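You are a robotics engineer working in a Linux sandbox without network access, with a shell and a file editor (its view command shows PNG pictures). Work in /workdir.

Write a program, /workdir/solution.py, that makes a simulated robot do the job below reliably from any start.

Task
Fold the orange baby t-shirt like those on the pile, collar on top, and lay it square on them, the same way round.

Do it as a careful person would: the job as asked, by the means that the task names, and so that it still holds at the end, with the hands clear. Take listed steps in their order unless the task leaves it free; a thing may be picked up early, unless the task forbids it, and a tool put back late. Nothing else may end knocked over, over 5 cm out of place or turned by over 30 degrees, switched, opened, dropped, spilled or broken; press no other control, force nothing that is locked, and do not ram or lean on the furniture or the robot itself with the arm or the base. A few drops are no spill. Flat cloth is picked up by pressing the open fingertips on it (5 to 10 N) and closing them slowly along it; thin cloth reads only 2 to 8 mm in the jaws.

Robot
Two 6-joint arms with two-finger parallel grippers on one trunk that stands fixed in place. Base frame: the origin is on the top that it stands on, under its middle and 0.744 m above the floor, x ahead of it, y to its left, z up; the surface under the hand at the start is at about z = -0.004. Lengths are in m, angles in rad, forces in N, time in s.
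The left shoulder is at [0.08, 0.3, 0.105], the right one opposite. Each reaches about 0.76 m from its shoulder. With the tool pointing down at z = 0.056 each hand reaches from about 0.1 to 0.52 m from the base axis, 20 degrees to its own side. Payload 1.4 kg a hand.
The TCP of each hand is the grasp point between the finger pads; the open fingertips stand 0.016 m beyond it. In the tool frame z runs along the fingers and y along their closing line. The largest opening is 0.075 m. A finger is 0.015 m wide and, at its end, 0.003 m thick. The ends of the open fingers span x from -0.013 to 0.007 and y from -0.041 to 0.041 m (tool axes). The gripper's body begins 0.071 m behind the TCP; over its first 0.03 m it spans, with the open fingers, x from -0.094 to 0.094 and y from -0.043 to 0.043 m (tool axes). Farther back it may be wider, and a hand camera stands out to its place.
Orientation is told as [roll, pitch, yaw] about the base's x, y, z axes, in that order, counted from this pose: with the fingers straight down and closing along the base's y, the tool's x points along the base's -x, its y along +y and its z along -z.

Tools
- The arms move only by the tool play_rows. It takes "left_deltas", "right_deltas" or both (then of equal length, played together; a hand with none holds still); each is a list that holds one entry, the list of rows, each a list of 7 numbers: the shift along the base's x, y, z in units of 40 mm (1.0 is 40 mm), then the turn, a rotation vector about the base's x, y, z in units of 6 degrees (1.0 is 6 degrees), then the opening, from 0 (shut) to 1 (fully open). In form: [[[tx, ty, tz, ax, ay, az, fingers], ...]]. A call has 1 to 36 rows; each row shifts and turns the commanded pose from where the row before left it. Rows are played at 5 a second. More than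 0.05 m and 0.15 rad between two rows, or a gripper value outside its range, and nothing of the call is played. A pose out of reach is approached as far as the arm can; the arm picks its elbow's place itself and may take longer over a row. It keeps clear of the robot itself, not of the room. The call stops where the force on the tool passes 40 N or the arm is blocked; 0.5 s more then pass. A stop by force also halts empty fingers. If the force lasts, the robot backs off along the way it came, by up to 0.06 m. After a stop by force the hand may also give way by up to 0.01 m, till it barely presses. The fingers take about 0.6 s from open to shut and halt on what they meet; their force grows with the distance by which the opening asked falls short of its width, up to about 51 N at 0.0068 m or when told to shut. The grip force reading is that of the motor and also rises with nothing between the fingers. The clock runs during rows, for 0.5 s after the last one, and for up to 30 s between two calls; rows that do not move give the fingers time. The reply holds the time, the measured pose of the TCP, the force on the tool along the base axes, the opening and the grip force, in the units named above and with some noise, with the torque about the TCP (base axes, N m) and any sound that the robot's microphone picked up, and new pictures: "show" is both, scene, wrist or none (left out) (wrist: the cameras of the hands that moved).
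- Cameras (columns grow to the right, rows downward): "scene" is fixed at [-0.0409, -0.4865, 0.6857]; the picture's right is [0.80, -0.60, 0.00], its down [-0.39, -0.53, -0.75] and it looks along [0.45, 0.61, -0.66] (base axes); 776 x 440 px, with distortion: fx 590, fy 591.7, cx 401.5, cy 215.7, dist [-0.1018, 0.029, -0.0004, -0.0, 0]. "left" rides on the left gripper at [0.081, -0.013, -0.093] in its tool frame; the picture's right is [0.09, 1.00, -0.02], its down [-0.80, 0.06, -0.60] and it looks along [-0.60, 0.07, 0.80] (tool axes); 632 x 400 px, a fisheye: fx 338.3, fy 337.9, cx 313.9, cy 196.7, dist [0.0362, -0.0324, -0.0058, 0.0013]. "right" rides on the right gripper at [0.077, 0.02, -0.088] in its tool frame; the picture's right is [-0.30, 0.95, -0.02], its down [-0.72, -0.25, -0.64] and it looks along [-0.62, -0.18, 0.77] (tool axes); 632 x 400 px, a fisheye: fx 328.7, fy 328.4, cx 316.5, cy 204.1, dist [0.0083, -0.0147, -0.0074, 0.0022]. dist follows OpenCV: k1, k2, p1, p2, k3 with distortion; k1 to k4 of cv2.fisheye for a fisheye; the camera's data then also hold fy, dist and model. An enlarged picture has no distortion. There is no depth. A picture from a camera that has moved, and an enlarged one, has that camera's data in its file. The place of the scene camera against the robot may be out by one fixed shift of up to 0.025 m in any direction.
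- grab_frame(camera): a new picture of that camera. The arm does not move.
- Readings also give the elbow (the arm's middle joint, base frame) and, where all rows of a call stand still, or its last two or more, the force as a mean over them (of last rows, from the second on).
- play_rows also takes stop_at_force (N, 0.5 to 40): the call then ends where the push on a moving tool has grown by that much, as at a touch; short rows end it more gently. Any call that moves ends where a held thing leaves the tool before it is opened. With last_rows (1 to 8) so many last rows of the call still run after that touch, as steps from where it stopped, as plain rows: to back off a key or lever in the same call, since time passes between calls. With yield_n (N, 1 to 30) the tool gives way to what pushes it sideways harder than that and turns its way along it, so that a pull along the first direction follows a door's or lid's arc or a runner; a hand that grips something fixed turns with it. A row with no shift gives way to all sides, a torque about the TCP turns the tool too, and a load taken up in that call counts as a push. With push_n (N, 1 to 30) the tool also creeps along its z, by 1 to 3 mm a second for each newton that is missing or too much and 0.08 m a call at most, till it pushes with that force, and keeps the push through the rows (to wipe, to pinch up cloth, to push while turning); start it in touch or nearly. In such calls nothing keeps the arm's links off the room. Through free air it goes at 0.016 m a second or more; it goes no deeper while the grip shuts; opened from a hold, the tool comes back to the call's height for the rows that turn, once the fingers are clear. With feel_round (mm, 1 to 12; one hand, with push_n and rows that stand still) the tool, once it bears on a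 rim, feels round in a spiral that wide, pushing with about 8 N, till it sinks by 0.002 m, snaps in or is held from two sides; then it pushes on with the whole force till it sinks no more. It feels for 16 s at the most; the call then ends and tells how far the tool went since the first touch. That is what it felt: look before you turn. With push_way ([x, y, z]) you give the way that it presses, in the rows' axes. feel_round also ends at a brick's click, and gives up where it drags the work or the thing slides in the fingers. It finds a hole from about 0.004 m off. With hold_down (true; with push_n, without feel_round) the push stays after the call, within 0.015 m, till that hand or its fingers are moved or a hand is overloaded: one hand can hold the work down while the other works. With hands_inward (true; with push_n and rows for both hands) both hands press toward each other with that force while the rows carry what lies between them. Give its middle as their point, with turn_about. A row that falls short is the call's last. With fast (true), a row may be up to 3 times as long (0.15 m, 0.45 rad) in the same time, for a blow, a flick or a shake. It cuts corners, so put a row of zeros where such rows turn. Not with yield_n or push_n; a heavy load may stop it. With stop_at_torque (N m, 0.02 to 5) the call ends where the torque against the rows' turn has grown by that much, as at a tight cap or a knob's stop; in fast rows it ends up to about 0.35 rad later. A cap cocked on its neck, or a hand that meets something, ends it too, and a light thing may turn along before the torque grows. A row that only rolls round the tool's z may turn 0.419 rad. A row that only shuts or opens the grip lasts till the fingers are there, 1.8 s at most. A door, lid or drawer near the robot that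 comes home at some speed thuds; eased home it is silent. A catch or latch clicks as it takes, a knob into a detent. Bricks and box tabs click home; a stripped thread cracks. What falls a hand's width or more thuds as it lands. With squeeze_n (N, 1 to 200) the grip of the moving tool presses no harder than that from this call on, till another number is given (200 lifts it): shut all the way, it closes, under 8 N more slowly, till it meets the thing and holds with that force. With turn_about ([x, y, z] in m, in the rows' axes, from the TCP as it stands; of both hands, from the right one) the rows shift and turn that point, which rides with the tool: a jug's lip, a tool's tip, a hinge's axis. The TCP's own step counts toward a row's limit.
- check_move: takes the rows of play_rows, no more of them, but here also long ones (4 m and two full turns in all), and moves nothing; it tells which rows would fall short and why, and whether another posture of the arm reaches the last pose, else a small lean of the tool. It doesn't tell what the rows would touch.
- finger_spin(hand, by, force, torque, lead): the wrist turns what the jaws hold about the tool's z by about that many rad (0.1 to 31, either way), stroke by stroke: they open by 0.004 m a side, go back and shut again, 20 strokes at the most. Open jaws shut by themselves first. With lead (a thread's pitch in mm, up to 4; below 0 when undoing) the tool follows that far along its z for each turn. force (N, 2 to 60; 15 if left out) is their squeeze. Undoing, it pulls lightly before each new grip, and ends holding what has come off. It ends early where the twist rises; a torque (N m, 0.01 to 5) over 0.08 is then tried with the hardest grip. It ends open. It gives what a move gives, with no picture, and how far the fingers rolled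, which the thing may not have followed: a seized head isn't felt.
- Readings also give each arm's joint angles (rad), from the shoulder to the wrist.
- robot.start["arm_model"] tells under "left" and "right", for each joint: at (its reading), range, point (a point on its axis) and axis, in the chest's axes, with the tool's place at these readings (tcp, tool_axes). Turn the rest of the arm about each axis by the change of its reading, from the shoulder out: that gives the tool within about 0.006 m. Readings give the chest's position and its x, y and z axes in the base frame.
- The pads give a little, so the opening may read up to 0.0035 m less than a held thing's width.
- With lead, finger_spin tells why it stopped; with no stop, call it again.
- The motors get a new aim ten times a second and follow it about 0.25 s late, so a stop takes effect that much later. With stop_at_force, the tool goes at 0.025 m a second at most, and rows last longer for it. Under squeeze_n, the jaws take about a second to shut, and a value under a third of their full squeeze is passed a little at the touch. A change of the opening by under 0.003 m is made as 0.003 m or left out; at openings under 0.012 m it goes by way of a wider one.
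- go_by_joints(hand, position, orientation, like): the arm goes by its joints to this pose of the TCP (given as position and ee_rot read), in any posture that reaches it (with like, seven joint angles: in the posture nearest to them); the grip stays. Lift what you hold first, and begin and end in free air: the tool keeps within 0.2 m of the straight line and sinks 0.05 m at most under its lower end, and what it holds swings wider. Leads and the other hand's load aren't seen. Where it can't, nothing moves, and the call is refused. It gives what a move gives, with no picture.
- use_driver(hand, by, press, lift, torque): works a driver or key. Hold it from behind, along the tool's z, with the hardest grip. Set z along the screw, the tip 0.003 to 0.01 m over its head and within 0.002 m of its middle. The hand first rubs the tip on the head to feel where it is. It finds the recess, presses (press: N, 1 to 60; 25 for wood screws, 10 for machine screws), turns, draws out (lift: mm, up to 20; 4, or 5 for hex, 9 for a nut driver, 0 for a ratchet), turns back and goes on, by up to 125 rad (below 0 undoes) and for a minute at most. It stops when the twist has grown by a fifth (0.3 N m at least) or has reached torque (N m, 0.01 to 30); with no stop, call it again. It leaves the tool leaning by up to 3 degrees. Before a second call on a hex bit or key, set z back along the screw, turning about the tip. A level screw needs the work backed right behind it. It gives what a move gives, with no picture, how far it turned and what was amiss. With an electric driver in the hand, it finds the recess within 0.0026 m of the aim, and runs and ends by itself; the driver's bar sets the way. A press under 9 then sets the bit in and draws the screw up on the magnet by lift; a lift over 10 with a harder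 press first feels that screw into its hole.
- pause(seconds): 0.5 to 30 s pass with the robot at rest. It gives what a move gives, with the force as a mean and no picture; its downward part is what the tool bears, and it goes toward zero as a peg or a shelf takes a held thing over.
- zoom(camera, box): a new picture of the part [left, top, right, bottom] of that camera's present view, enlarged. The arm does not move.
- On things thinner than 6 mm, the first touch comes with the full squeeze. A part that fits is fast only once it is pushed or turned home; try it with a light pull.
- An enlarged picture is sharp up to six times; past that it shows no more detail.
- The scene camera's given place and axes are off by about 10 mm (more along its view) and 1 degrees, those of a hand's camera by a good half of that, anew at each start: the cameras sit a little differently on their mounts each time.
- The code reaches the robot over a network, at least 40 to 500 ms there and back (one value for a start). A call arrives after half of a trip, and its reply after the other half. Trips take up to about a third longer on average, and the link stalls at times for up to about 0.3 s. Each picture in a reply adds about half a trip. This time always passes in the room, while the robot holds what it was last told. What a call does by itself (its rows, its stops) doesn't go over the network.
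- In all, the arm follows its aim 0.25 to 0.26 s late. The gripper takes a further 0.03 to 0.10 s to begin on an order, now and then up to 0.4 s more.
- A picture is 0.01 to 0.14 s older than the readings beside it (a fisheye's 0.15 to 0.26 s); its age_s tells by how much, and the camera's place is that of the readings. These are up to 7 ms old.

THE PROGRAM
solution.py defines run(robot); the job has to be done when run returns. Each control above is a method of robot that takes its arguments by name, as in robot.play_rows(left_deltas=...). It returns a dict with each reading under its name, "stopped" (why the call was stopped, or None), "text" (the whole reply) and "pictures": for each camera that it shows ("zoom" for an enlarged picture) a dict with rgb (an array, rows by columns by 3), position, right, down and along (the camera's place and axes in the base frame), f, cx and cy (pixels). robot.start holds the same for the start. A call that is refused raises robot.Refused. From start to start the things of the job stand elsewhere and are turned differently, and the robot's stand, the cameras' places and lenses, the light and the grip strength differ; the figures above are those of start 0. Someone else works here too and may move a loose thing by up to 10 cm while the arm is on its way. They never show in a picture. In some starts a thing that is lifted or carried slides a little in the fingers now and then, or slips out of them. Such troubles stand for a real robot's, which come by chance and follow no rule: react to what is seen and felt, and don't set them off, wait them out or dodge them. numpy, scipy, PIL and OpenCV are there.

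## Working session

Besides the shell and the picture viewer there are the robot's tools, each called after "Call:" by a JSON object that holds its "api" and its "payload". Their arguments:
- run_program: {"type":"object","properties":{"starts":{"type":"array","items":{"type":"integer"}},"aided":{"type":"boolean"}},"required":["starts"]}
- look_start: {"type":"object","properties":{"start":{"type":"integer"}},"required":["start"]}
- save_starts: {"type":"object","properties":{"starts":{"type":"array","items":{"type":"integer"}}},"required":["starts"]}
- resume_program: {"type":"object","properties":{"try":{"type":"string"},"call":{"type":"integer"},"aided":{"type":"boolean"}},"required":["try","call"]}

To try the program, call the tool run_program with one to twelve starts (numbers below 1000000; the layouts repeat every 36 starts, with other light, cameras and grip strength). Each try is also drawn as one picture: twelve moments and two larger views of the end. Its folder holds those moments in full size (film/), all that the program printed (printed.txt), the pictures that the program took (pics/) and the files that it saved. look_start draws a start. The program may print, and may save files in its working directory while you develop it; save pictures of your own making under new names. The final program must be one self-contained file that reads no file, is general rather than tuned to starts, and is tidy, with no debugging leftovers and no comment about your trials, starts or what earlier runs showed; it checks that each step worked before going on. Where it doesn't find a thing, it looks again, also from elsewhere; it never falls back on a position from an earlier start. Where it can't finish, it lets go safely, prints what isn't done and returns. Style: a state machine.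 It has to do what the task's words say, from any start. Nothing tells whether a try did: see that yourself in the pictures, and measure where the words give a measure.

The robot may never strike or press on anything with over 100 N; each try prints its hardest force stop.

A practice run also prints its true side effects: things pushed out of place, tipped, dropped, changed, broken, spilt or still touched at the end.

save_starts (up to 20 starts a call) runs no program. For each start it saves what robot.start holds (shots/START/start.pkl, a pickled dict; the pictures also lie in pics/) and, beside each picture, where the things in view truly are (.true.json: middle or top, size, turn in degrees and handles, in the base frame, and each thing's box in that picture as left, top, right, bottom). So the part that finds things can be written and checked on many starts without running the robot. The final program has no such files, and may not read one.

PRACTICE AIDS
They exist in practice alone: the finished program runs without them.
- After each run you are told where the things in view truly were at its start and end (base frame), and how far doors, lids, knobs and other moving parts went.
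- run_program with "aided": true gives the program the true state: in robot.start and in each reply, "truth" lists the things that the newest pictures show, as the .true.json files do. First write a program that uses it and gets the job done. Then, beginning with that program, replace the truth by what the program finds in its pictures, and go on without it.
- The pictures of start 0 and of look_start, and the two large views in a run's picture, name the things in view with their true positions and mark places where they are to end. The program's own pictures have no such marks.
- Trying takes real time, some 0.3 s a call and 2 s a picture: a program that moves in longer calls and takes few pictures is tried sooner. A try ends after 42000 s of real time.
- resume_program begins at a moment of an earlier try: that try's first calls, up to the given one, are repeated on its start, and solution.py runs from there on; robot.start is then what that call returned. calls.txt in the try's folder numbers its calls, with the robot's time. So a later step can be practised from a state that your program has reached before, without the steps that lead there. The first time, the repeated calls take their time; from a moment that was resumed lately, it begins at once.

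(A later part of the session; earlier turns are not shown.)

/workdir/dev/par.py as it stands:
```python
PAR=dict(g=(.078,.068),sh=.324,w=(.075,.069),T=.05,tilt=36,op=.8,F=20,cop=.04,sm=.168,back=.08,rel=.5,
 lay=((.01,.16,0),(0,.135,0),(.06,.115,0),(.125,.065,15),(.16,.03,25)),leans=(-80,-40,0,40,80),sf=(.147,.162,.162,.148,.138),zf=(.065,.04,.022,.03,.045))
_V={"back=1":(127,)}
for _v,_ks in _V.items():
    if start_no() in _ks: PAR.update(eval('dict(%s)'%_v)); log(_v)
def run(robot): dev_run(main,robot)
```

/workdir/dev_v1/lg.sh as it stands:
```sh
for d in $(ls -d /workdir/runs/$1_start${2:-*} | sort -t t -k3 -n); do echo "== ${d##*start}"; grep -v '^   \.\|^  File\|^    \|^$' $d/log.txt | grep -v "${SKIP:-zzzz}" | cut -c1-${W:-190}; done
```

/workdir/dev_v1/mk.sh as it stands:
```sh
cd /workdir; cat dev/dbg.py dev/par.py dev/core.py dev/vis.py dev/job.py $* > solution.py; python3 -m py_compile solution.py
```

```bash
cd /workdir && cat dev/core.py
```

```text
import copy
import functools
import re

import cv2
import numpy as np
from scipy.optimize import least_squares
from scipy.spatial.transform import Rotation
from scipy.stats import theilslopes

HANDS = ("left", "right")
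SIDE = {"left": 1, "right": -1}
UP = np.array([0.0, 0.0, 1.0])
DOWN = np.diag([-1.0, 1.0, -1.0])                # tool axes with the fingers straight down


class Trouble(Exception):
    """A step did not work."""


# ---------------------------------------------------------------- geometry

def turn(vector):
    return cv2.Rodrigues(np.asarray(vector, float))[0]


def turn_vector(matrix):
    return Rotation.from_matrix(matrix).as_rotvec()


def unit(degrees):
    return np.array([np.cos(np.radians(degrees)), np.sin(np.radians(degrees)), 0.0])


def heading(vector):
    return np.degrees(np.arctan2(vector[1], vector[0]))


def tool(yaw, tilt=0.0):
    """Tool axes: turned by yaw, then tilted so that the fingers point toward that heading (degrees)."""
    return turn(np.radians(tilt) * unit(yaw - 90)) @ turn(np.radians(yaw) * UP) @ DOWN


def camera_pose(data):
    axes = Rotation.from_matrix(np.array([data["right"], data["down"], data["along"]]).T).as_matrix()
    return np.array(data["position"], float), axes


class Frame:
    """A level frame on a garment: s runs from the collar down the front, t across it to the left."""

    def __init__(self, origin, yaw):
        self.origin, self.yaw = np.array(origin, float), yaw
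        self.u, self.v = unit(yaw), unit(yaw + 90)

    def __call__(self, s, t, z=0.0):
        return self.origin + s * self.u + t * self.v + z * UP

    def local(self, points):
        return (np.asarray(points) - self.origin) @ np.array([self.u, self.v, UP]).T

    def toward(self, other, share):
        return Frame(self.origin + share * (other.origin - self.origin), self.yaw + share * (other.yaw - self.yaw))


# ---------------------------------------------------------------- the arms

JOINTS = [0, 1, 3, 4, 5, 6]                      # the readings that belong to real joints
TIP = np.array([-0.003, 0.0, 0.016])             # fingertips, in the tool frame
CORNERS = np.array([[0.1, 0.0, -0.075], [0.1, 0.0, -0.11], [-0.094, 0.043, -0.071], [-0.094, -0.043, -0.071]])
STIFFNESS = np.array([80.0, 80.0, 70.0, 10.0, 10.0, 10.0])            # N m / rad
FLEX = np.array([0.0, 0.00075, 0.0024, 0.0037, 0.018, 0.0])           # rad / N m, unseen by the motors
# Likely errors of an arm: six joint zeros, its camera's turn and shift, its foot's turn and shift.
ARM_ERRORS = np.r_[0.004, 0.005, 0.009, 0.05, 0.03, 0.025, np.repeat([0.01, 0.0045, 0.009, 0.006], 3)]
# An arm as balls (link; x, y, z from its foot and radius in mm): upper arm upright, forearm level, fingers down.
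BALLS = np.array([
    [0, 20, 0, 40, 65], [0, 20, 0, 100, 60], [1, 20, 0, 160, 45], [1, 20, 0, 210, 40], [1, 20, 0, 260, 42],
    [1, 20, 0, 310, 47], [1, 15, 0, 370, 60], [2, 50, 0, 410, 65], [2, 125, 0, 410, 40], [2, 175, 0, 400, 35],
    [2, 225, 0, 380, 40], [2, 268, 0, 370, 50], [3, 310, 0, 345, 25], [3, 347, 0, 298, 42], [4, 265, 0, 295, 33],
    [5, 268, 0, 245, 32], [5, 245, 30, 205, 25], [5, 245, -30, 205, 25], [5, 305, 30, 205, 25],
    [5, 305, -30, 205, 25], [5, 255, 0, 170, 28], [5, 232, 0, 135, 14], [5, 200, 0, 252, 12], [5, 150, 0, 228, 28]])
POST = np.array([[20, 70], [70, 42]] + [[z, 18] for z in range(110, 520, 30)]) / 1000    # the trunk: z and radius
LINK = BALLS[:, 0]
RADII = np.r_[BALLS[:, 4] / 1000, BALLS[:, 4] / 1000, POST[:, 1]]
_OWNER, _LINK = np.repeat([0, 1, 2], [len(BALLS), len(BALLS), len(POST)]), np.r_[LINK, LINK, [0] * len(POST)]
PAIRS = np.where((_OWNER[:, None] < _OWNER) | (_OWNER[:, None] == _OWNER) & (_LINK[:, None] < 2) & (_LINK > 2))
CLEARANCE = np.where((_OWNER[PAIRS[0]] != _OWNER[PAIRS[1]]) & ((_OWNER[PAIRS[1]] == 1) | (_LINK[PAIRS[0]] < 3)), 0.05, 0.015)


class Arm:
    """Kinematics of one arm. Poses are those of the fingertips; q are true joint angles, not the motors'."""

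    def __init__(self, model, chest, picture):
        self.zero = np.array(model["at"])[JOINTS]
        self.points = np.array(model["point"])[JOINTS] + chest
        self.axes = np.array(model["axis"])[JOINTS]
        self.axes /= np.linalg.norm(self.axes, axis=1)[:, None]
        self.rest = Rotation.from_matrix(np.array(model["tool_axes"]).T).as_matrix()
        self.tip = np.array(model["tcp"]) + chest + self.rest @ TIP
        self.foot = self.points[0] * [1, 1, 0]
        self.balls = self.foot + BALLS[:, 1:4] / 1000
        p, a = self.points, self.axes
        wrist = p[4] + a[4] * np.linalg.solve(np.array([a[4], -a[5], np.cross(a[4], a[5])]).T, p[5] - p[4])[0]
        self.wrist = self.rest.T @ (wrist - self.tip)
        self.links = [np.hypot(*(p[1] - p[0])[:2])] + [
            np.linalg.norm(np.cross(d, a[1])) for d in (p[2] - p[1], p[3] - p[2], wrist - p[3])]
        self.signs = np.sign([a[0, 2], 1, 1, 1, a[4, 0], a[5, 2]])
        place, axes = camera_pose(picture)
        self.lens, self.lens_axes = self.rest.T @ (place - self.tip), self.rest.T @ axes
        self.balls[-1, 1] += self.lens[1]
        self.ranges = np.array(model["range"])[JOINTS].T + [[0.06], [-0.06]]
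        self.offsets = np.zeros(6)
        self.set_errors(np.zeros(18))
        self.offsets = self.zero - self.exact(self.tip, self.rest)
        self.ranges[0, 2] = self.offsets[2] + 0.25           # the elbow stays a little bent
        self.set_errors(np.zeros(18))
        square = self.offsets + np.radians([0, 0, 90, -90, 0, 0])
        (self.tip, self.rest, self.points, self.axes, _), self.zero = self.chain(square), square

    def set_errors(self, errors):
        self.errors = errors
        self.low, self.high = self.ranges + errors[:6]
        self.foot_turn = turn(errors[12:15])
        self.foot_shift = self.foot + errors[15:18] - self.foot_turn @ self.foot

    def chain(self, q, as_read=False):
        """Fingertips, tool axes, each joint's point and axis, and the middles of the balls."""
        rot, shift = (np.eye(3), np.zeros(3)) if as_read else (self.foot_turn, self.foot_shift)
        points, axes, balls = [], [], []
        for link, (point, axis, angle) in enumerate(zip(self.points, self.axes, q - self.zero)):
            points.append(rot @ point + shift)
            axes.append(rot @ axis)
            rot = rot @ turn(axis * angle)
            shift = points[-1] - rot @ point
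            balls.append(self.balls[LINK == link] @ rot.T + shift)
        return rot @ self.tip + shift, rot @ self.rest, np.array(points), np.array(axes), np.vstack(balls)

    def pose(self, q):
        return self.chain(q)[:2]

    def slack(self, q):
        """How far the joints stand from their motors: zero errors, and flex under the arm's weight."""
        tip, _, points, axes, _ = self.chain(q)
        ends = np.vstack([points, tip])
        torques = np.zeros(6)
        for link, weight in enumerate([15.0, 10.0, 4.5, 4.0, 6.0], 1):
            torques[:link + 1] -= weight * np.cross(axes, ends[link:link + 2].mean(0) - points)[:link + 1, 2]
        return self.errors[:6] + FLEX * torques

    def true_angles(self, motors):
        return motors + self.slack(motors)

    def command(self, q):
        """The pose to tell the robot, so that its joints come to stand at q."""
        return self.chain(q - self.slack(q), as_read=True)[:2]

    def camera(self, motors):
        tip, rot = self.pose(self.true_angles(motors))
        return tip + rot @ (self.lens + self.errors[9:12]), rot @ turn(self.errors[6:9]) @ self.lens_axes

    def exact(self, tip, rot):
        """Joint angles for a pose, whatever their ranges."""
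        l0, l1, l2, l3 = self.links
        tip, rot = self.foot_turn.T @ (tip - self.foot_shift), self.foot_turn.T @ rot
        w = tip + rot @ self.wrist - self.foot - self.points[1] * UP
        swing = np.arctan2(w[1], w[0])
        m = turn(-swing * UP) @ rot
        pitch = np.arctan2(-m[0, 2], -m[2, 2])
        x, z = np.hypot(w[0], w[1]) - l0 + l3 * np.sin(pitch), w[2] + l3 * np.cos(pitch)
        r = np.hypot(x, z)
        upper = np.arctan2(x, z) - np.arccos(np.clip((r * r + l1 * l1 - l2 * l2) / (2 * r * l1), -1, 1))
        elbow = np.arccos(np.clip((r * r - l1 * l1 - l2 * l2) / (2 * l1 * l2), -1, 1))
        angles = [swing, upper, elbow, pitch - upper - elbow,
                  np.arcsin(np.clip(m[1, 2], -1, 1)), np.arctan2(-m[1, 0], m[1, 1])]
        return np.array(angles) * self.signs + self.offsets

    def misfit(self, q, goal, hold, floor):
        """Weighted errors of q against a goal pose, each followed by its slopes."""
        tip, rot, points, axes, _ = self.chain(q)

        def term(weight, point, error):
            return weight * np.c_[error, np.cross(axes, point - points).T]

        offset, direction, weights = hold
        point, wrist = tip + rot @ offset, tip + rot @ self.wrist
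        outward = unit(heading(wrist - self.foot))
        limits = [outward @ term(20, wrist, wrist - self.foot - 0.07 * outward)]
        limits += [UP @ term(100, corner, corner - min(floor, goal[0][2]) - 0.006)
                   for corner in tip + (CORNERS - TIP) @ rot.T]
        return np.vstack([term(150, point, point - goal[0] - goal[1] @ offset),
                          0.3 * np.c_[turn_vector(rot @ goal[1].T), axes.T],
                          np.diag(weights) @ np.c_[(rot - goal[1]) @ direction, np.cross(axes, rot @ direction).T],
                          [limit * (limit[0] < 0) for limit in limits]])

    def body(self, q):
        """The balls' middles as the robot reckons them, and their slopes."""
        _, _, points, axes, balls = self.chain(q - self.errors[:6], as_read=True)
        return balls, np.cross(axes, balls[:, None] - points) * (np.arange(6) <= LINK[:, None])[..., None]

    def pressing(self, q, force, offset):
        """Joint aims that make the soft joints, standing at q, press down with this force at an offset from the tips."""
        tip, _, points, axes, _ = self.chain(q)
        aim = q - force * np.cross(axes, tip + offset - points)[:, 2] / STIFFNESS
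        return np.clip(aim, self.low - 0.02, self.high + 0.02)


# What counts where a pose can't be met: a point from the fingertips, a tool direction, and that one's weights.
ANY_WAY = (np.zeros(3), UP, [0, 0, 0])
LEVEL_JAWS = (np.zeros(3), np.array([0.0, 1.0, 0.0]), [0.3, 0.3, 5])


class Rig:
    """Moves the hands. A goal maps hands to (fingertips, tool axes); a posture maps hands to joint angles."""

    def __init__(self, robot):
        self.robot, self.reading = robot, robot.start
        chest = np.array(robot.start["chest position"])
        self.arms = {h: Arm(robot.start["arm_model"][h], chest, robot.start["pictures"][h]) for h in HANDS}
        self.posture, self.command = {}, {}
        self.start_from_readings(HANDS)
        self.opening = {h: 1.0 for h in HANDS}
        self.hold = {h: ANY_WAY for h in HANDS}
        self.table = -0.004

    def start_from_readings(self, hands):
        for h in hands:
            rot = Rotation.from_euler("xyz", self.reading[h + "_ee_rot"]).as_matrix() @ DOWN
            self.command[h] = np.array(self.reading[h + "_position"]) + rot @ TIP, rot
            self.posture[h] = self.arms[h].true_angles(self.motors(h))

    def set_errors(self, hand, errors):
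        self.posture[hand] = self.posture[hand] + errors[:6] - self.arms[hand].errors[:6]
        self.arms[hand].set_errors(errors)

    def motors(self, hand):
        return np.array(self.reading[hand + "_joint angles"])[JOINTS]

    def aim(self, hand):
        return self.arms[hand].pose(self.posture[hand])

    def tip(self, hand):
        return self.arms[hand].pose(self.arms[hand].true_angles(self.motors(hand)))[0]

    def width(self, hand):
        return self.reading[hand + "_grip_width"]

    def crowding(self, posture):
        """By how much the closest pairs of balls fall short of their clearance, each followed by its slopes."""
        (left, left_slopes), (right, right_slopes) = (self.arms[h].body(posture[h]) for h in HANDS)
        middles = np.vstack([left, right, POST[:, :1] * UP])
        slopes = np.zeros((len(middles), 12, 3))
        slopes[:len(left), :6], slopes[len(left):2 * len(left), 6:] = left_slopes, right_slopes
        a, b = PAIRS
        lengths = np.linalg.norm(middles[a] - middles[b], axis=1)
        gaps = lengths - RADII[a] - RADII[b] - CLEARANCE
        return np.array([np.r_[gaps[i], (slopes[a[i]] - slopes[b[i]]) @ (middles[a[i]] - middles[b[i]]) / lengths[i]]
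                         * (gaps[i] < 0) for i in np.argsort(gaps)[:6]])

    def solve(self, goal, near, afresh=False):
        """The posture that puts the fingertips at the goal, the tools as near to its axes as the room allows."""
        moving = np.repeat([h in goal for h in HANDS], 6)
        hands = [h for h in HANDS if h in goal]
        low, high, first, exact = (np.concatenate(part) for part in zip(*[
            (self.arms[h].low, self.arms[h].high, near[h], self.arms[h].exact(*goal[h])) for h in hands]))

        def posture(x):
            return dict(near, **dict(zip(hands, np.reshape(x, (-1, 6)))))

        @functools.lru_cache(1)
        def terms(*x):
            qs = posture(x)
            rows = [40 * self.crowding(qs)[:, np.r_[True, moving]]]
            for i, h in enumerate(hands):
                own = self.arms[h].misfit(qs[h], goal[h], self.hold[h], self.table)
                rows.append(np.c_[own[:, 0], own[:, 1:] @ np.eye(6, len(x), 6 * i)])
            return np.vstack(rows + [0.03 * np.c_[x - first, np.eye(len(x))]])

        def descend(start):
            fit = least_squares(lambda x: terms(*start + x)[:, 0], 0 * start, lambda x: terms(*start + x)[:, 1:],
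                                (low - start, high - start), x_scale=0.03, ftol=1e-4, max_nfev=150)
            return fit.cost, start + fit.x

        if np.all((exact > low) & (exact < high)) and abs(terms(*exact)[:-len(exact), 0]).max() < 0.1:
            return posture(exact)
        fits = [descend(np.clip(start, low + 0.01, high - 0.01)) for start in ([first, exact] if afresh else [first])]
        return posture(min(fits, key=lambda fit: fit[0])[1])

    def postures(self, goals, afresh=False):
        """The present posture, and one for each of the goals in turn."""
        postures = [dict(self.posture)]
        for goal in goals:
            postures.append(self.solve(goal, postures[-1], afresh and len(postures) == 1))
        return postures

    def plan(self, goals, step=0.04, afresh=False):
        """Postures, row by row, that take the fingertips along straight lines."""
        knots, path = self.postures(goals, afresh), []
        for goal, before, after in zip(goals, knots, knots[1:]):
            ends = {h: (self.arms[h].pose(before[h]), self.arms[h].pose(after[h])) for h in goal}
            count = max(self.rows_between(a, b, step, 0.13) for a, b in ends.values())
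            for f in np.arange(1, count) / count:
                between = {h: before[h] + f * (after[h] - before[h]) for h in HANDS}
                path.append(self.solve({h: (a[0] + f * (b[0] - a[0]), self.arms[h].pose(between[h])[1])
                                        for h, (a, b) in ends.items()}, path[-1] if path else before))
            path.append(after)
        return path

    @staticmethod
    def rows_between(a, b, step, angle):
        far = max(np.linalg.norm(b[0] - a[0]) / step, np.linalg.norm(turn_vector(b[1] @ a[1].T)) / angle)
        return max(1, int(np.ceil(far)))

    def commands(self, posture):
        return {h: self.arms[h].command(posture[h]) for h in HANDS}

    def rows(self, path, openings):
        """The arguments that make the robot go through the postures."""
        poses = [self.command] + [self.commands(posture) for posture in path]
        return {h + "_deltas": [[np.r_[(b[h][0] - a[h][0] - (b[h][1] - a[h][1]) @ TIP) / 0.04,
                                       turn_vector(b[h][1] @ a[h][1].T) / np.radians(6), opening[h]].tolist()
                                 for a, b, opening in zip(poses, poses[1:], openings)]] for h in HANDS}

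    def free(self, path):
        """Whether the robot can go through the postures without meeting itself."""
        picks = [path[i] for i in np.unique(np.linspace(0, len(path) - 1, 36).round().astype(int))]
        text = self.robot.check_move(**self.rows(picks, [self.opening] * len(picks)))["text"]
        if "fall short" in text: log('   chk', text[:170].replace('\n', ' '))  #DEV
        return "fall short" not in text

    def play(self, path, openings=None, **options):
        """Goes through the postures, with one change of the openings for each; passes over rows that fall short."""
        todo, short_rows = [], 0
        for posture, opening in zip(path, openings or [{}] * len(path)):
            self.opening = dict(self.opening, **opening)
            todo.append((dict(self.posture, **posture), self.opening))
        while todo:
            part, last, poses = [], self.posture, self.command
            while todo and len(part) < 36:
                posture, opening = todo[0]
                if max(self.rows_between(poses[h], pose, 0.046, 0.142) for h, pose in self.commands(posture).items()) > 1:
                    todo.insert(0, ({h: (last[h] + posture[h]) / 2 for h in HANDS}, opening))
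                else:
                    part.append(todo.pop(0))
                    last, poses = posture, self.commands(posture)
            self.reading = self.robot.play_rows(**self.rows(*zip(*part)), **options)
            short = {key.split()[0]: int(re.search(r"\d+", text).group())
                     for key, text in self.reading.items() if "out of reach" in key}
            done = min(short.values(), default=len(part))
            self.posture, self.command = dict(part[done - 1][0]), self.commands(part[done - 1][0])
            self.start_from_readings(HANDS if self.reading["stopped"] else short)
            logcall(self, HANDS)  #DEV
            todo, short_rows = part[done:] + todo, short_rows + bool(short)
            if self.reading["stopped"] or short_rows > 8:
                raise Trouble("a move was cut short")

    def move(self, goals, step=0.04, settle=0, opening=None, **options):
        path = self.plan(goals, step)
        path += path[-1:] * settle
        self.play(path, None if opening is None else [{h: opening for h in goals[-1]}] * len(path), **options)

    def travel(self, goal, opening=None):
        """Goes through free air, in any posture, if the way is clear."""
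        path = self.plan([{h: (np.array(tip, float), rot) for h, (tip, rot) in goal.items()}], afresh=True)
        if not self.free(path):
            return False
        self.play(path + 2 * path[-1:], [opening or {}] * (len(path) + 2))
        return True

    def shift(self, hands, offsets, **options):
        """Moves the hands through offsets from their present aims."""
        self.move([{h: (self.aim(h)[0] + offset, self.aim(h)[1]) for h in hands} for offset in offsets], **options)

    def pinch(self, hand, spot, rot, opening, force, offset=0.0):
        """From just over the spot: presses the open fingers on the cloth, shuts them slowly and eases off."""
        arm = self.arms[hand]

        def over(point, height):
            return self.solve({hand: (point + height * UP, rot)}, self.posture)[hand]

        self.move([{hand: (spot + 0.02 * UP, rot)}], settle=1, opening=opening)
        aim = spot + 0.7 * (spot - self.tip(hand)) * [1, 1, 0]
        self.play([{hand: over(aim, height)} for height in np.linspace(0.016, -0.008, 7)]
                  + [{hand: arm.pressing(over(aim, -0.004), share * force, offset)} for share in (0.25, 0.4, 0.6, 0.6)])
        aim[2] = self.tip(hand)[2]
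        touch = over(aim, 0)
        closing = np.r_[opening, np.linspace(opening, 0, 6), 0]
        self.play([{hand: arm.pressing(touch, force + 0.2 * (i % 2), offset)} for i in range(len(closing))],
                  [{hand: value} for value in closing])
        log('shut', hand[0], round(self.width(hand) * 1e3, 1), ints((self.tip(hand) - spot) * 1e3), ints(np.degrees(turn_vector(rot.T @ arm.pose(arm.true_angles(self.motors(hand)))[1]))), 'F', round(self.reading[hand + '_ft_force'][2]))  #DEV
        errors = arm.errors.copy()
        errors[[11, 17]] -= np.clip(self.tip(hand)[2] - self.table, -0.012, 0.012)      # the tips are on the table
        self.play([{hand: arm.pressing(touch, force / 2, offset)}, {hand: over(aim, 0.008)}])
        self.set_errors(hand, errors)
        return self.width(hand)

    def let_go(self, hands, away, opening=0.2):
        """Opens a little and draws the fingers off the cloth along away, then up."""
        self.shift(hands, [0.0005 * i * UP for i in (1, 2, 3)], opening=opening)
        self.shift(hands, [away + 0.008 * UP, 1.3 * away + 0.06 * UP], step=0.02)

    def picture(self, hand):
        self.reading = dict(self.reading, **self.robot.grab_frame(camera=hand))
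        picture = Picture(self.reading["pictures"][hand], self.arms[hand].camera(self.motors(hand)))
        keep(self, hand, picture)  #DEV
        return picture

    def look(self, hand, target, yaw, distance=0.31):
        """A picture of the target from the hand's camera, facing along yaw; None if the hand can't go there."""
        arm = self.arms[hand]
        sight = arm.lens_axes @ [0.0, -0.22, 0.975]          # the middle of the view above the fingers
        rot = tool(yaw - heading(DOWN @ arm.lens_axes[:, 2]))
        for _ in range(4):
            tip = target - rot @ (arm.lens + distance * sight)
            tip[2] = max(tip[2], self.table + 0.12)
            rot = arm.pose(self.solve({hand: (tip, rot)}, self.posture)[hand])[1]
        return self.picture(hand) if self.travel({hand: (tip, rot)}, {hand: 1.0}) else None
```

```bash
cd /workdir && cat dev/job.py
```

```text
# ---------------------------------------------------------------- the job

SIDE_GRIP = {"left": (0.026, -PAR['g'][0]), "right": (PAR['sh'], -PAR['g'][1])}   # where the hands take the right side fold
SIDE_HOLD = {"left": (0.022, PAR['w'][0]), "right": (0.328, PAR['w'][1])}   # their s as they hold it, and the strip's half width there
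STRIP_PLACE = (0.16, 0.075, -22)                 # where the strip is laid: x and y of its neck, and its heading
HALF_GRIP = (PAR['sm'], PAR['T'])                # where the left fingertips take the half fold
EDGE_TILT = -PAR['tilt']                         # lays the fingers' long edges along that fold
FOLD_LINE, _, FOLD_UP = tool(0, EDGE_TILT) * [[-1], [1], [1]]
SPOUT = 0.027                                    # how far held cloth stands out of the jaws before it hangs
ALONG_FOLD = (-HALF_GRIP[1] * FOLD_LINE - SPOUT * FOLD_UP, FOLD_LINE, [2, 2, 2])
PILE_HEIGHT = 0.055


def half_hold(side, frame, s, z, lean=0.0):
    """The goal of the left hand from which the half fold hangs at s and z, pointing to a side and leaning forward."""
    rot = turn(np.radians(lean) * frame.v) @ tool(frame.yaw - 90 * side, EDGE_TILT)
    return {"left": (frame(s, 0, z - SPOUT * np.cos(np.radians(lean))) - rot @ ALONG_FOLD[0], rot)}


def fold_angles(side, frame, rot):
    """How far a held half fold slopes, is turned against the frame and leans forward, in degrees."""
    line, up = side * rot @ FOLD_LINE, rot @ FOLD_UP
    return np.degrees([np.arcsin(line[2]), np.arctan2(-line @ frame.u, line @ frame.v), np.arctan2(up @ frame.u, up[2])])


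class Job:
    def __init__(self, robot):
        self.rig = Rig(robot)
        self.shirt = self.strip = self.pile = self.way = None
        D.job = self  #DEV

    def park(self, hand):
        self.rig.travel({hand: ([0.33, 0.3 * SIDE[hand], 0.15], tool(0, 10))})

    def survey(self):
        """Looks at the flat shirt from many sides, which also tells where the arms truly are."""
        rig, sights = self.rig, []
        star = np.array([0.26, 0.04, rig.table])
        for hand in HANDS[::-1]:
            views = [(-25, 0.33), (25, 0.25), (-50, 0.28), (-110, 0.25)]
            for yaw, distance in views:
                picture = rig.look(hand, star, yaw * SIDE[hand], distance)
                sight = picture and sight_flat_shirt(picture, rig.table)
                if sight and sight["fit"] > 0.8:
                    sights.append(dict(sight, hand=hand, motors=rig.motors(hand)))
                    star = picture.starred(picture.orange, rig.table)[2].origin
                elif picture and len(views) < 7:
                    log('no sight', hand, yaw, sight and sight['fit'])  #DEV
                    views.append((yaw - 10, distance + 0.02))
                    middle = picture.middle(picture.orange, rig.table)
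                    star = star if middle is None else middle - [0.04, 0, 0]
            if hand == "right":
                self.park(hand)
        enough = all(sum(sight["hand"] == h for sight in sights) > 1 for h in HANDS)
        found = enough and calibrate(rig.arms, sights, rig.table)
        if not found:
            self.park("left")
            return self.survey
        self.shirt, rig.table = found[0], found[0].origin[2]
        for hand in HANDS:
            rig.set_errors(hand, found[1][hand])
        if D.truth: log('shirt', diff(self.shirt, true_shirt()))  #DEV
        return self.find_pile

    def find_pile(self):
        rig = self.rig
        D.tag = 'pile'  #DEV
        top = rig.table + PILE_HEIGHT
        for x, y in ((0.30, 0.40), (0.2, 0.55), (0.48, 0.3)):
            middle = np.array([x, y, top])
            pictures = []
            for side in (0, 60, -60, 20, -30):
                pictures.append(rig.look("left", middle, heading(middle - rig.arms["left"].foot) + side, 0.27))
                middle = pictures[-1].middle(pictures[-1].blue, top) if pictures[-1] else middle
                if middle is None:
                    break
                self.pile = locate_pile(pictures[1:], rig.table)
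                if self.pile:
                    if D.truth: log('pile', diff(self.pile, true_pile()))  #DEV
                    return self.pinch_side
        raise Trouble("the pile was not found")

    def pinch_side(self):
        """Pinches the right fold line at the shoulder and at the hem, each after a last look from just above."""
        rig, shirt = self.rig, self.shirt
        D.tag = 'hover'  #DEV
        rig.travel({"left": ([0.25, 0.18, 0.14], tool(-10, 10)), "right": ([0.44, -0.34, 0.10], tool(0, 10))})
        holding = {}
        for hand, grip in SIDE_GRIP.items():
            rig.hold[hand] = LEVEL_JAWS
            if not rig.travel(dict(holding, **{hand: (shirt(*grip, 0.05), tool(shirt.yaw))}), {hand: 0.55}):
                raise Trouble("the shirt is out of reach")
            picture = rig.picture(hand)
            points = picture.outline(picture.orange, rig.table + 0.002)
            seen, fit = align(points[np.linalg.norm(points - shirt(*grip), axis=1) < 0.2], OUTLINE, shirt)
            log('again', hand[0], round(fit, 2), ints((shirt.local(seen(*grip))[:2] - grip) * 1e3), round(seen.yaw - shirt.yaw), end=' ')  #DEV
            if fit > 0.6:
                shirt = seen
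            rig.pinch(hand, shirt(*grip), tool(shirt.yaw), 0.55, 8)
            rig.hold[hand] = ANY_WAY
            holding[hand] = rig.aim(hand)
        return self.fold_sides

    def fold_sides(self):
        """Lifts the shirt, so that the right side hangs behind, and lays it down over its left side."""
        rig = self.rig
        lay = Frame([*STRIP_PLACE[:2], rig.table], STRIP_PLACE[2])
        rig.move([{h: (frame(s, t, z), tool(frame.yaw)) for h, (s, _) in SIDE_HOLD.items()} for frame, t, z in (
            (self.shirt.toward(lay, 0.5), -0.05, 0.11), (lay, 0, 0.25), (lay, -0.07, 0.315))], step=0.025, settle=2)
        ways = {h: ((-0.07, 0.21 + w), (w + 0.005, 2 * w - 0.005), (w - 0.04, 2 * w - 0.035), (0.04 - w, 0.04), (0.005 - w, 0.012))
                for h, (_, w) in SIDE_HOLD.items()}
        rig.move([{h: (lay(s, *ways[h][i]), tool(lay.yaw)) for h, (s, _) in SIDE_HOLD.items()} for i in range(5)], step=0.02)
        rig.let_go(HANDS, -0.015 * lay.v)
        self.strip = lay
        return self.check_strip

    def check_strip(self):
        rig, lay = self.rig, self.strip
        D.tag = 'strip'  #DEV
        rig.travel({"right": (lay(0.3, -0.27, 0.14), tool(lay.yaw + 100, 60))})
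        self.strip, length, width = measure_strip(rig.look("left", lay(0.17, 0), lay.yaw - 90), lay)
        log(D.truth and true_local(self.strip, 2))  #DEV
        return self.choose_way

    def way_to_pile(self, side, lean, ahead):
        """Goals that pinch the half fold, carry it over the pile and lay it down there."""
        strip, pile = Frame(self.strip(HALF_GRIP[0], 0), self.strip.yaw), Frame(self.pile(ahead, 0), self.pile.yaw)
        over = Frame(pile(0.1, 0) * [1, 1, 0] + strip.origin * UP, pile.yaw)
        top = pile.origin[2] - strip.origin[2] + 0.18
        carry = [half_hold(side, strip.toward(over, f), 0, z, lean * f)
                 for f, z in zip(np.r_[0, 0, np.linspace(0, 1, 6)], [0.05, 0.11, 0.19] + 5 * [top])]
        return carry + [half_hold(side, pile, s, z, lean + more) for s, z, more in PAR['lay']]

    def choose_way(self):
        """Picks the hold and the lean with which the wrist keeps the fold most nearly level and square."""
        rig, costs = self.rig, {}
        rig.hold["left"] = ALONG_FOLD
        for side, lean in ((1, 0), (1, -60), (-1, 0), (-1, 30)):
            for ahead in (0, 0.012):
                goals = self.way_to_pile(side, lean, ahead)
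                poses = [rig.arms["left"].pose(posture["left"]) for posture in rig.postures(goals, afresh=True)[-5:]]
                angles = np.array([fold_angles(side, self.pile, rot) for _, rot in poses])
                costs[side, lean, ahead] = (np.hypot(angles[:, 0], angles[:, 1]).mean() + 200 * ahead - 0.5 * side
                                            + PAR['back'] * np.maximum(-angles[-2:, 2], 0).mean() + 0.01 * abs(angles[:, 2]).mean())
                D.__dict__.get('A') or setattr(D, 'A', {0: 0}); D.A[side, lean, ahead] = ints(angles[[0, 1, 2, 4]])  #DEV
        for self.way in sorted(costs, key=costs.get):
            log('way', self.way, round(costs[self.way], 1), D.A[self.way])  #DEV
            if rig.free(rig.plan(self.way_to_pile(*self.way), afresh=True)):
                return self.pinch_half
        raise Trouble("the pile is out of reach")

    def pinch_half(self):
        rig, strip, side = self.rig, self.strip, self.way[0]
        rig.travel(half_hold(side, strip, HALF_GRIP[0], 0.06), {"left": PAR['op']})
        rig.pinch("left", *half_hold(side, strip, HALF_GRIP[0], 0)["left"], PAR['op'], PAR['F'], -PAR['cop'] * side * strip.v)
        return self.carry

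    def carry(self):
        rig, pile = self.rig, self.pile
        rig.move(self.way_to_pile(*self.way)[:-5], step=0.025, settle=2)
        D.tag = 'over'; rig.picture('left'); log('hang', D.truth and true_local(Frame(rig.tip('left') - HALF_GRIP[1] * self.way[0] * pile.v, pile.yaw)))  #DEV
        return self.lay

    def lay(self):
        rig, pile, (side, _, ahead) = self.rig, self.pile, self.way
        goals = self.way_to_pile(*self.way)[-5:]
        lean = fold_angles(side, pile, rig.arms["left"].pose(rig.postures(goals)[-1]["left"])[1])[2]
        s, z = (np.interp(lean, PAR['leans'], values) for values in (PAR['sf'], PAR['zf']))
        rig.move(goals[:-1] + [half_hold(side, pile, s + ahead, z, lean)], step=0.02)
        D.tag = 'laid'; rig.picture('left'); log('laid', D.truth and true_local(true_pile(), 2))  #DEV
        return self.release

    def release(self):
        """Opens with the lower finger at rest, and sweeps the fold forward as the hand leaves."""
        rig, pile = self.rig, self.pile
        tip, rot = rig.aim("left")
        rise = 0.0375 * PAR['rel'] * rot[:, 1] * rot[2, 1]
        path = rig.postures([{"left": (tip + f * (rise + 0.002 * UP), rot)} for f in (0.25, 0.5, 0.75, 1)])[1:]
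        rig.play(path, [{"left": f * PAR['rel']} for f in (0.3, 0.55, 0.8, 1)])
        rig.shift(["left"], [0.02 * pile.u + 0.008 * UP, 0.06 * pile.u + 0.014 * UP, 0.08 * pile.u + 0.07 * UP], step=0.015)
        rig.hold["left"] = ANY_WAY
        return self.check_stack

    def check_stack(self):
        rig, pile = self.rig, self.pile
        D.tag = 'end'  #DEV
        facing = heading(pile(0.089, 0) - rig.arms["left"].foot)
        for d in (60, -60):
            rig.look("left", pile(0.089, 0, 0.015), facing + d, 0.29)
        if D.truth: log('end', true_local(true_pile(), 2), 'top', round(thing('orange')['top_z'] - true_pile().origin[2], 3), 'mid', ints(true_pile().local(thing('orange')['centre']) * 1e3), 'blue', diff(true_pile(), D.pile0))  #DEV
        return None


def main(robot):
    state = Job(robot).survey
    while state:
        state = state()
```

```bash
cd /workdir && cat dev/vis.py
```

```text
# ---------------------------------------------------------------- seeing

_HALF = np.array([[0.344, 0.132], [0.134, 0.134], [0.1555, 0.175], [0.079, 0.220],
                  [0.038, 0.150], [-0.004, 0.055], [-0.014, 0.046], [-0.004, 0.0295]])
OUTLINE = np.vstack([_HALF, [[0.0, 0.0]], _HALF[::-1] * [1, -1]])     # the flat shirt, as (s, t)
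STAR_AT = 0.1153                                                       # s of the print on its front
_ANGLES = np.pi + np.arange(10) * np.pi / 5
STAR = np.tile([0.0406, 0.0181], 5)[:, None] * np.c_[np.cos(_ANGLES), np.sin(_ANGLES)]
PILE_OUTLINE = np.array([[0.018, -0.074], [0.06, -0.079], [0.155, -0.071], [0.173, -0.057], [0.173, 0.057],
                         [0.155, 0.071], [0.06, 0.079], [0.018, 0.074], [0.007, 0.042], [0.013, 0.0], [0.007, -0.042]])
PILE_STAR_AT = 0.127


def polygon_distance(points, polygon):
    """Distance of points from an anticlockwise polygon (below 0 inside), and its outward normal there."""
    sides = np.roll(polygon, -1, 0) - polygon
    gaps = points[:, None, :2] - polygon
    gaps = gaps - np.clip((gaps * sides).sum(2) / (sides * sides).sum(1), 0, 1)[..., None] * sides
    nearest = (gaps * gaps).sum(2).argmin(1)
    gaps = gaps[np.arange(len(points)), nearest]
    normals = (sides[:, ::-1] * [1, -1] / np.hypot(*sides.T)[:, None])[nearest]
    return np.copysign(np.hypot(*gaps.T), (gaps * normals).sum(1)), normals


def align(points, outline, frame):
    """Shifts and turns a frame till its outline meets the points; also tells the share of them that it meets."""
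    for scale in np.geomspace(0.015, 0.003, 14):
        local = frame.local(points)
        gap, normal = polygon_distance(local, outline)
        slope = np.c_[normal, local[:, 0] * normal[:, 1] - local[:, 1] * normal[:, 0]]
        weighted = slope.T / (1 + (gap / scale) ** 2)
        step = np.linalg.solve(weighted @ slope + np.diag([1, 1, 0.02]), weighted @ gap)
        frame = Frame(frame(*step[:2]), frame.yaw + np.degrees(step[2]))
    return frame, np.sum(abs(gap) < 0.008) / max(len(gap), 40)


class Picture:
    """A hand camera's picture, with its colours sorted and the camera's place and axes."""

    def __init__(self, data, pose=None):
        self.place, self.axes = pose or camera_pose(data)
        self.matrix = np.array([[data["f"], 0, data["cx"]], [0, data.get("fy", data["f"]), data["cy"]], [0, 0, 1.0]])
        self.fisheye = data.get("model") == "fisheye"
        self.dist = np.array(data.get("dist", np.zeros(5)), float)
        self.rgb = data["rgb"]  #DEV
        image = cv2.GaussianBlur(data["rgb"].astype(np.float32), (0, 0), 0.8) + 3
        light = image.mean(2)
        white = np.median(image[light > np.percentile(light, 93)], axis=0)
        for _ in range(2):
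            tint = np.log(image / white)
            neutral = (np.ptp(tint, axis=2) < 0.2) & (tint.mean(2) > -0.5)
            white = np.median(image[neutral], axis=0) if neutral.any() else white
        red, green, blue = np.moveaxis(np.log(image / white), 2, 0)
        self.light = (image / white).mean(2)
        self.warmth = red - blue
        orange = (self.warmth > 0.5) & (red - green > 0.22) & (green - blue > 0.08) & (self.light > 0.12)
        self.orange = cv2.morphologyEx(orange.astype(np.uint8), cv2.MORPH_OPEN, np.ones((3, 3)))
        self.blue = ((self.warmth < -0.22) & (blue > green) & (self.light > 0.25)).astype(np.uint8)
        self.pale = ((abs(self.warmth) < 0.25) & (self.light > 0.55)).astype(np.uint8)

    def rays(self, pixels):
        """Unit rays in the camera's axes."""
        undistort = cv2.fisheye.undistortPoints if self.fisheye else cv2.undistortPoints
        flat = undistort(np.vstack([pixels, [0.0, 0.0]])[:, None], self.matrix, self.dist)[:-1, 0]
        rays = np.c_[flat, np.ones(len(flat))]
        return rays / np.linalg.norm(rays, axis=1)[:, None]

    def ground(self, pixels, height):
        """Where pixels lie on a level plane."""
        rays = self.rays(pixels) @ self.axes.T
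        return self.place + rays * ((height - self.place[2]) / np.minimum(rays[:, 2], -0.05))[:, None]

    def pixels(self, points):
        local = ((np.asarray(points, float) - self.place) @ self.axes).reshape(-1, 1, 3)
        local[..., 2] = np.maximum(local[..., 2], 0.25 * np.hypot(local[..., 0], local[..., 1]) + 1e-6)
        project = cv2.fisheye.projectPoints if self.fisheye else cv2.projectPoints
        return project(local, np.zeros(3), np.zeros(3), self.matrix, self.dist)[0].reshape(*np.shape(points)[:-1], 2)

    def sample(self, mask, points):
        """The values of a mask at a grid of points; 0 outside the picture."""
        return cv2.remap(mask, self.pixels(points).astype(np.float32), None, cv2.INTER_NEAREST)

    def middle(self, mask, height):
        """The middle of the mask's largest patch within the hands' reach, or None."""
        x, y = np.mgrid[0.04:0.7:0.005, -0.45:0.75:0.005]
        points = np.dstack([x, y, np.full_like(x, height)])
        count, labels, stats, _ = cv2.connectedComponentsWithStats(self.sample(mask, points))
        if count < 2 or stats[1:, 4].max() < 60:
            return None
        return points[labels == 1 + stats[1:, 4].argmax()].mean(0)

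    def starred(self, mask, height):
        """The patch of a mask that bears the star: its rim's and the star's pixels, and the star's frame."""
        contours, tree = cv2.findContours(mask, cv2.RETR_CCOMP, cv2.CHAIN_APPROX_NONE)
        best = (0.006, None)
        for contour, links in zip(contours, tree[0] if contours else []):
            if links[3] < 0 or len(contour) < 40:
                continue
            points = self.ground(contour[:, 0], height)
            m = cv2.moments((points[:, :2] * 1000).astype(np.float32))
            size = np.sqrt(m["m00"] / cv2.contourArea((STAR * 1000).astype(np.float32)))
            if not 0.6 < size < 1.5:
                continue
            middle = np.array([m["m10"], m["m01"], 0]) / m["m00"] / 1000 + height * UP
            spokes = (points - middle)[:, :2] @ [1, 1j]
            star = Frame(middle, np.degrees(np.angle(-np.sum(spokes ** 5 / abs(spokes) ** 3))) / 5)
            misfit = np.std(polygon_distance(star.local(points) / size, STAR)[0])
            if misfit < best[0]:
                best = (misfit, (contours[links[3]][:, 0], contour[:, 0], star))
        return best[1]

    def clear(self, pixels):
        """Those of the pixels that lie neither at the picture's rim nor at the dark fingers."""
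        hidden = cv2.dilate((self.light < 0.3).astype(np.uint8), np.ones((7, 7)))
        hidden[:4] = hidden[-4:] = hidden[:, :4] = hidden[:, -4:] = 1
        return pixels[hidden[pixels[:, 1], pixels[:, 0]] == 0]

    def beside_table(self, pixels):
        """Those of the pixels that border on the bare table."""
        near = cv2.dilate(self.pale, np.ones((7, 7)))
        near[:4] = near[-4:] = near[:, :4] = near[:, -4:] = 0
        return pixels[near[pixels[:, 1], pixels[:, 0]] > 0]

    def outline(self, mask, height):
        """Points nearby at which the mask borders on the bare table."""
        contours = cv2.findContours(mask, cv2.RETR_EXTERNAL, cv2.CHAIN_APPROX_NONE)[0]
        rims = [self.ground(self.beside_table(contour[:, 0])[::3], height) for contour in contours if len(contour) > 80]
        return np.vstack([np.zeros((0, 3))] + [rim[np.linalg.norm(rim - self.place, axis=1) < 0.5] for rim in rims])


def sight_flat_shirt(picture, height):
    """The camera's place and axes in the flat shirt's frame, with their weights, or None."""
    found = picture.starred(picture.orange, height)
    if found is None:
        return None
    rim, star_rim, star = found
    rim = picture.beside_table(rim)[::4]
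    if len(rim) < 60:
        return None
    frames = [Frame(star.origin - STAR_AT * unit(yaw), yaw) for yaw in star.yaw + 72 * np.arange(-2, 3)]
    points = picture.ground(rim, height)
    frame = min(frames, key=lambda f: np.minimum(abs(polygon_distance(f.local(points), OUTLINE)[0]), 0.04).mean())
    place, axes = frame.local(picture.place), turn(-np.radians(frame.yaw) * UP) @ picture.axes
    rays = picture.rays(np.vstack([rim, star_rim[::3]]))
    for scale in np.geomspace(0.03, 0.002, 22):
        d = rays @ axes.T
        d[:, 2] = np.minimum(d[:, 2], -0.1)
        arm = -d * (place[2] / d[:, 2:])
        gap, normal = (np.concatenate(part) for part in zip(
            polygon_distance((place + arm)[:len(rim)], OUTLINE),
            polygon_distance((place + arm)[len(rim):], STAR + [STAR_AT, 0])))
        normal = np.c_[normal, -(normal * d[:, :2]).sum(1) / d[:, 2]]
        slope = np.c_[np.cross(arm, normal), normal]
        weight = 1 / (1 + (gap / scale) ** 2) / (scale ** 2 + 1e-4 * (slope[:, :3] ** 2).sum(1))
        info = slope.T @ (slope * weight[:, None])
        step = np.linalg.solve(info + np.diag([200.0] * 3 + [5e3] * 3), -slope.T @ (weight * gap))
        place, axes = place + step[3:], turn(step[:3]) @ axes
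    return dict(place=place, axes=axes, info=info, fit=np.mean(abs(gap[:len(rim)]) < 0.004),
                points=(place + arm)[:len(rim)], star=(place + arm)[len(rim):])


def calibrate(arms, sights, table):
    """Fits the shirt's frame and the arms' errors to sights of the shirt. None if they disagree."""
    arms = copy.deepcopy(arms)
    spread = np.r_[ARM_ERRORS, ARM_ERRORS, 1.0, 1.0, 0.008, 3.0, 0.025]
    first = sights[0]
    place, axes = arms[first["hand"]].camera(first["motors"])
    yaw = heading((axes @ first["axes"].T)[:, 0])
    prior = np.r_[np.zeros(36), Frame(place, yaw)(*-first["place"])[:2], table, np.radians(yaw), 1.0]
    x = prior.copy()
    for _ in range(5):
        for i, hand in enumerate(HANDS):
            arms[hand].set_errors(x[18 * i:18 * i + 18])
        origin, spin, size = x[36:39], turn(x[39] * UP), x[40]
        info, pull, misfit = np.diag(spread ** -2.0), (prior - x) / spread ** 2, []
        for sight in sights:
            arm, at = arms[sight["hand"]], 18 * HANDS.index(sight["hand"])
            place, axes = arm.camera(sight["motors"])
            _, rot, points, hinges, _ = arm.chain(arm.true_angles(sight["motors"]))
            seen = spin @ sight["place"]
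            gap = np.r_[turn_vector(spin @ sight["axes"] @ axes.T), origin + size * seen - place]
            slope = np.zeros((6, len(x)))
            for column, about, through in ((at, hinges, points), (at + 6, rot.T, place),
                                           (at + 12, np.eye(3), arm.foot), (39, -UP[None], origin)):
                slope[:, column:column + len(about)] = np.c_[about, np.cross(about, place - through)].T
            slope[3:, at + 9:at + 12], slope[3:, at + 15:at + 18] = rot, np.eye(3)
            slope[3:, 36:39], slope[3:, 40] = -np.eye(3), -seen
            both, play = np.kron(np.eye(2), spin), 0.0025 * slope[:, at:at + 6]
            weight = np.linalg.inv(0.25 * both @ np.linalg.inv(sight["info"] + np.eye(6)) @ both.T + play @ play.T)
            info, pull = info + slope.T @ weight @ slope, pull + slope.T @ weight @ gap
            misfit.append(gap @ weight @ gap)
        x = x + np.linalg.solve(info, pull)
    log('calib', np.round(misfit), 'size', round(size, 3), *[np.degrees(x[a:a + 6]).round(1) for a in (0, 18)])  #DEV
    if max(misfit) > 60:
        return None
    return Frame(origin - 0.002 * UP, heading(spin[:, 0])), {h: arms[h].errors for h in HANDS}


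def locate_pile(pictures, table):
    """The frame of the top of the pile, from pictures taken from different sides; None if it isn't seen."""
    finds = [(p, p.starred(p.blue, table + 0.055)) for p in pictures if p]
    finds = [(p, *found) for p, found in finds if found]
    if len(finds) < 2:
        return None
    rays = [(star.origin - p.place) / np.linalg.norm(star.origin - p.place) for p, _, _, star in finds]
    across = [np.eye(3) - np.outer(ray, ray) for ray in rays]
    star = np.linalg.solve(sum(across), sum(m @ find[0].place for m, find in zip(across, finds)))
    if max(np.linalg.norm(m @ (star - find[0].place)) for m, find in zip(across, finds)) > 0.005:
        return None
    points = np.vstack([p.ground(p.clear(rim)[::3], star[2] - 0.006) for p, rim, _, _ in finds])
    middle = np.r_[cv2.minAreaRect(points[:, :2].astype(np.float32))[0], 0]
    yaw = heading(star - middle)
    frame, fit = align(points, PILE_OUTLINE, Frame(star - PILE_STAR_AT * unit(yaw), yaw))
    log('pile fit', fit.round(2), 'h', round(star[2] - table, 4))  #DEV
    return frame if fit > 0.7 and 0.03 < star[2] - table < 0.09 else None


def measure_strip(picture, frame):
    """The frame on the middle line of the shirt with its sides folded under, and its length and width; or None."""
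    points = Frame(frame(0, 0, 0.006), frame.yaw).local(picture.outline(picture.orange, frame.origin[2] + 0.006))
    edges = [points[(abs(points[:, 0] - 0.19) < 0.12) & (side * points[:, 1] > 0.03)] for side in (1, -1)]
    if min(map(len, edges)) < 25:
        return None
    left, right = (np.array(theilslopes(edge[:, 1], edge[:, 0] - 0.17)[:2]) for edge in edges)
    slope, offset = (left + right) / 2
    middle = Frame([0.17, offset, 0], np.degrees(slope))
    s, t, _ = middle.local(points).T
    ends = [s[(abs(t) < 0.03) & (side * s > 0.11)] for side in (-1, 1)]
    if min(map(len, ends)) < 3:
        return None
    neck, hem = map(np.median, ends)
    log('strip', ints([(hem - neck) * 1e3, *np.polyval(left - right, [-.11, 0, .15]) * 1e3]), end=' ')  #DEV
    return Frame(frame(*middle(neck, 0)), frame.yaw + middle.yaw), hem - neck, left[1] - right[1]
```

```bash
cd /workdir && sed -i 's/w=(.075,.069)/w=(.077,.074)/; s/sm=.168/sm=.162/' dev/par.py && bash dev/mk.sh && cat dev/lg.sh dev/tv.py dev/show.sh dev/off.py && bash dev/lg.sh 039
```

```text
for d in $(ls -d /workdir/runs/$1_start${2:-*} | sort -t t -k3 -n); do k=${d##*start}; echo "== $k ($((k%36)))"; grep -v '^   \.\|^  File\|^    \|^$\|Traceback' $d/log.txt | grep -v "${SKIP:-^calib\|^pile\|^shirt}" | sed 's/, /,/g; s/  */ /g' | uniq -w 60 | cut -c1-${W:-170}; done
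import sys,pickle,os
exec(open('/workdir/dev/core.py').read()+open('/workdir/dev/vis.py').read())
# tv.py cols px what dz half files... : top views in the frame of the true pile (what=blue) or round the shirt (orange); dz over its top
def top(f,what,dz,half,px):
    d=pickle.load(open(f,'rb')); c=Picture(d['pic'],d.get('pose')); T=[t for t in (d.get('truth') or []) if what in t['name']]
    if not T: T=[t for t in d['all'] if what in t['name']]
    o=T[0]; F=Frame(np.array(o['centre'])+(.01+dz)*UP,o['yaw']-90) if what=='blue' else Frame(o['centre'][:2]+[d['table']+dz],d.get('yaw',0))
    g=np.linspace(half,-half,px); S,Tt=np.meshgrid(g,g,indexing='ij'); uv=c.pixels(F(S[...,None],Tt[...,None])).astype(np.float32)
    im=cv2.remap(c.rgb,uv[...,0],uv[...,1],cv2.INTER_LINEAR)[:,:,::-1].copy(); P=lambda s,t:(int((half-t)/2/half*px),int((half-s)/2/half*px))
    L=.089 if what=='blue' else .178; cv2.rectangle(im,P(L,.0815),P(-L,-.0815),(0,255,0),1)
    cv2.putText(im,f.split('/')[-2].split('start')[-1]+' '+f.split('/')[-1][:-4],(4,14),0,0.5,(0,0,255),1); return im
if __name__=='__main__':
    cols=int(sys.argv[1]); ims=[top(f,sys.argv[3],float(sys.argv[4]),float(sys.argv[5]),int(sys.argv[2])) for f in sys.argv[6:]]
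    while len(ims)%cols: ims.append(ims[0]*0)
    cv2.imwrite('/workdir/dev/m.png',np.vstack([np.hstack(ims[i:i+cols]) for i in range(0,len(ims),cols)]))
# show.sh "top-view pkl glob" "raw png glob" [cols] [px]
cd /workdir; C=${3:-4}; P=${4:-380}; python3 dev/tv.py $C $P ${WHAT:-blue} ${DZ:-0.008} ${HALF:-.15} $1; python3 dev/mont.py dev/m2.png $C $P $2;  python3 -c "
import cv2,numpy as np; cv2.imwrite('dev/m.png',np.vstack([cv2.imread('dev/m.png'),cv2.imread('dev/m2.png')]))"
import os,sys; os.environ.setdefault('START','0'); os.chdir('/tmp')
for f in('dbg','par','core','vis','job'): exec(open(f'/workdir/dev/{f}.py').read())
log=print
def gaps(rig,p,n=3):
    (l,_),(r,_)=(rig.arms[h].body(p[h]) for h in HANDS); m=np.vstack([l,r,POST[:,:1]*UP]); a,b=PAIRS; g=np.linalg.norm(m[a]-m[b],axis=1)-RADII[a]-RADII[b]
    return [(int(a[i]),int(b[i])-24,round(g[i]*1e3)) for i in np.argsort(g)[:n]]
== 115 (7)
again l 0.87 [-5,-1] 0 . 41 48.6 ('l',[2,2,14],1,40.9) ('r',[-6,0,3],-2,75.0)
shut l 3.6 [1,3,5] [0,4,0] F 8
again r 0.97 [-8,-2] 0 . 48 58.3 ('l',[1,2,3],0,3.6) ('r',[2,2,8],1,40.9)
shut r 2.9 [-3,-3,1] [-1,-15,-2] F 12
strip [332,154,145,134] [[330,-29],[331,4],[93,-50],[62,1],[-3,2]]
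way (-1,0,0) 0.6 [[0,0,0],[0,0,0],[0,0,0],[0,0,25]]
shut l 6.7 [-5,3,-4] [-1,-1,-1] F 20
hang [[20,-60,-123],[25,6,-125],[14,-26,-112],[3,-2,-118],[-27,-7,-155]]
laid [[62,-52],[59,21],[50,-13],[49,9],[31,6]]
end [[61,-53],[58,22],[49,-12],[48,9],[32,5]] top 0.043 mid [109,-7,14] blue [0,0,0,0]
== 139 (31)
no sight right -25 None
 chk left hand would fall short: row 8 (row 8: the arm would meet the robot's body; short by 0.023 m and 0.262 rad; no clear posture reaches the last pose from here)
again l 0.85 [-4,-2] 0 . 42 57.2 ('l',[3,4,4],1,41.1) ('r',[-9,3,1],-2,75.1)
shut l 3.7 [1,-1,0] [0,-1,0] F 6
again r 0.82 [-7,0] 2 . 49 69.5 ('l',[0,2,-2],0,3.7) ('r',[-3,-2,-6],0,41.1)
shut r 3.3 [-3,0,5] [-1,-22,-6] F 8
strip [334,157,148,137] [[332,-30],[342,2],[100,-34],[71,27],[7,15]]
way (1,-60,0) 6.0 [[0,0,-82],[0,0,-83],[0,0,-77],[0,1,-65]]
shut l 8.1 [-3,-2,-3] [0,0,0] F 20
hang [[40,-60,-115],[55,20,-125],[39,-12,-97],[17,-4,-117],[13,9,-149]]
laid [[45,-54],[46,33],[51,-10],[32,7],[-5,17]]
end [[46,-54],[46,33],[52,-9],[32,8],[-5,17]] top 0.036 mid [97,2,12] blue [0,0,0,0]
```

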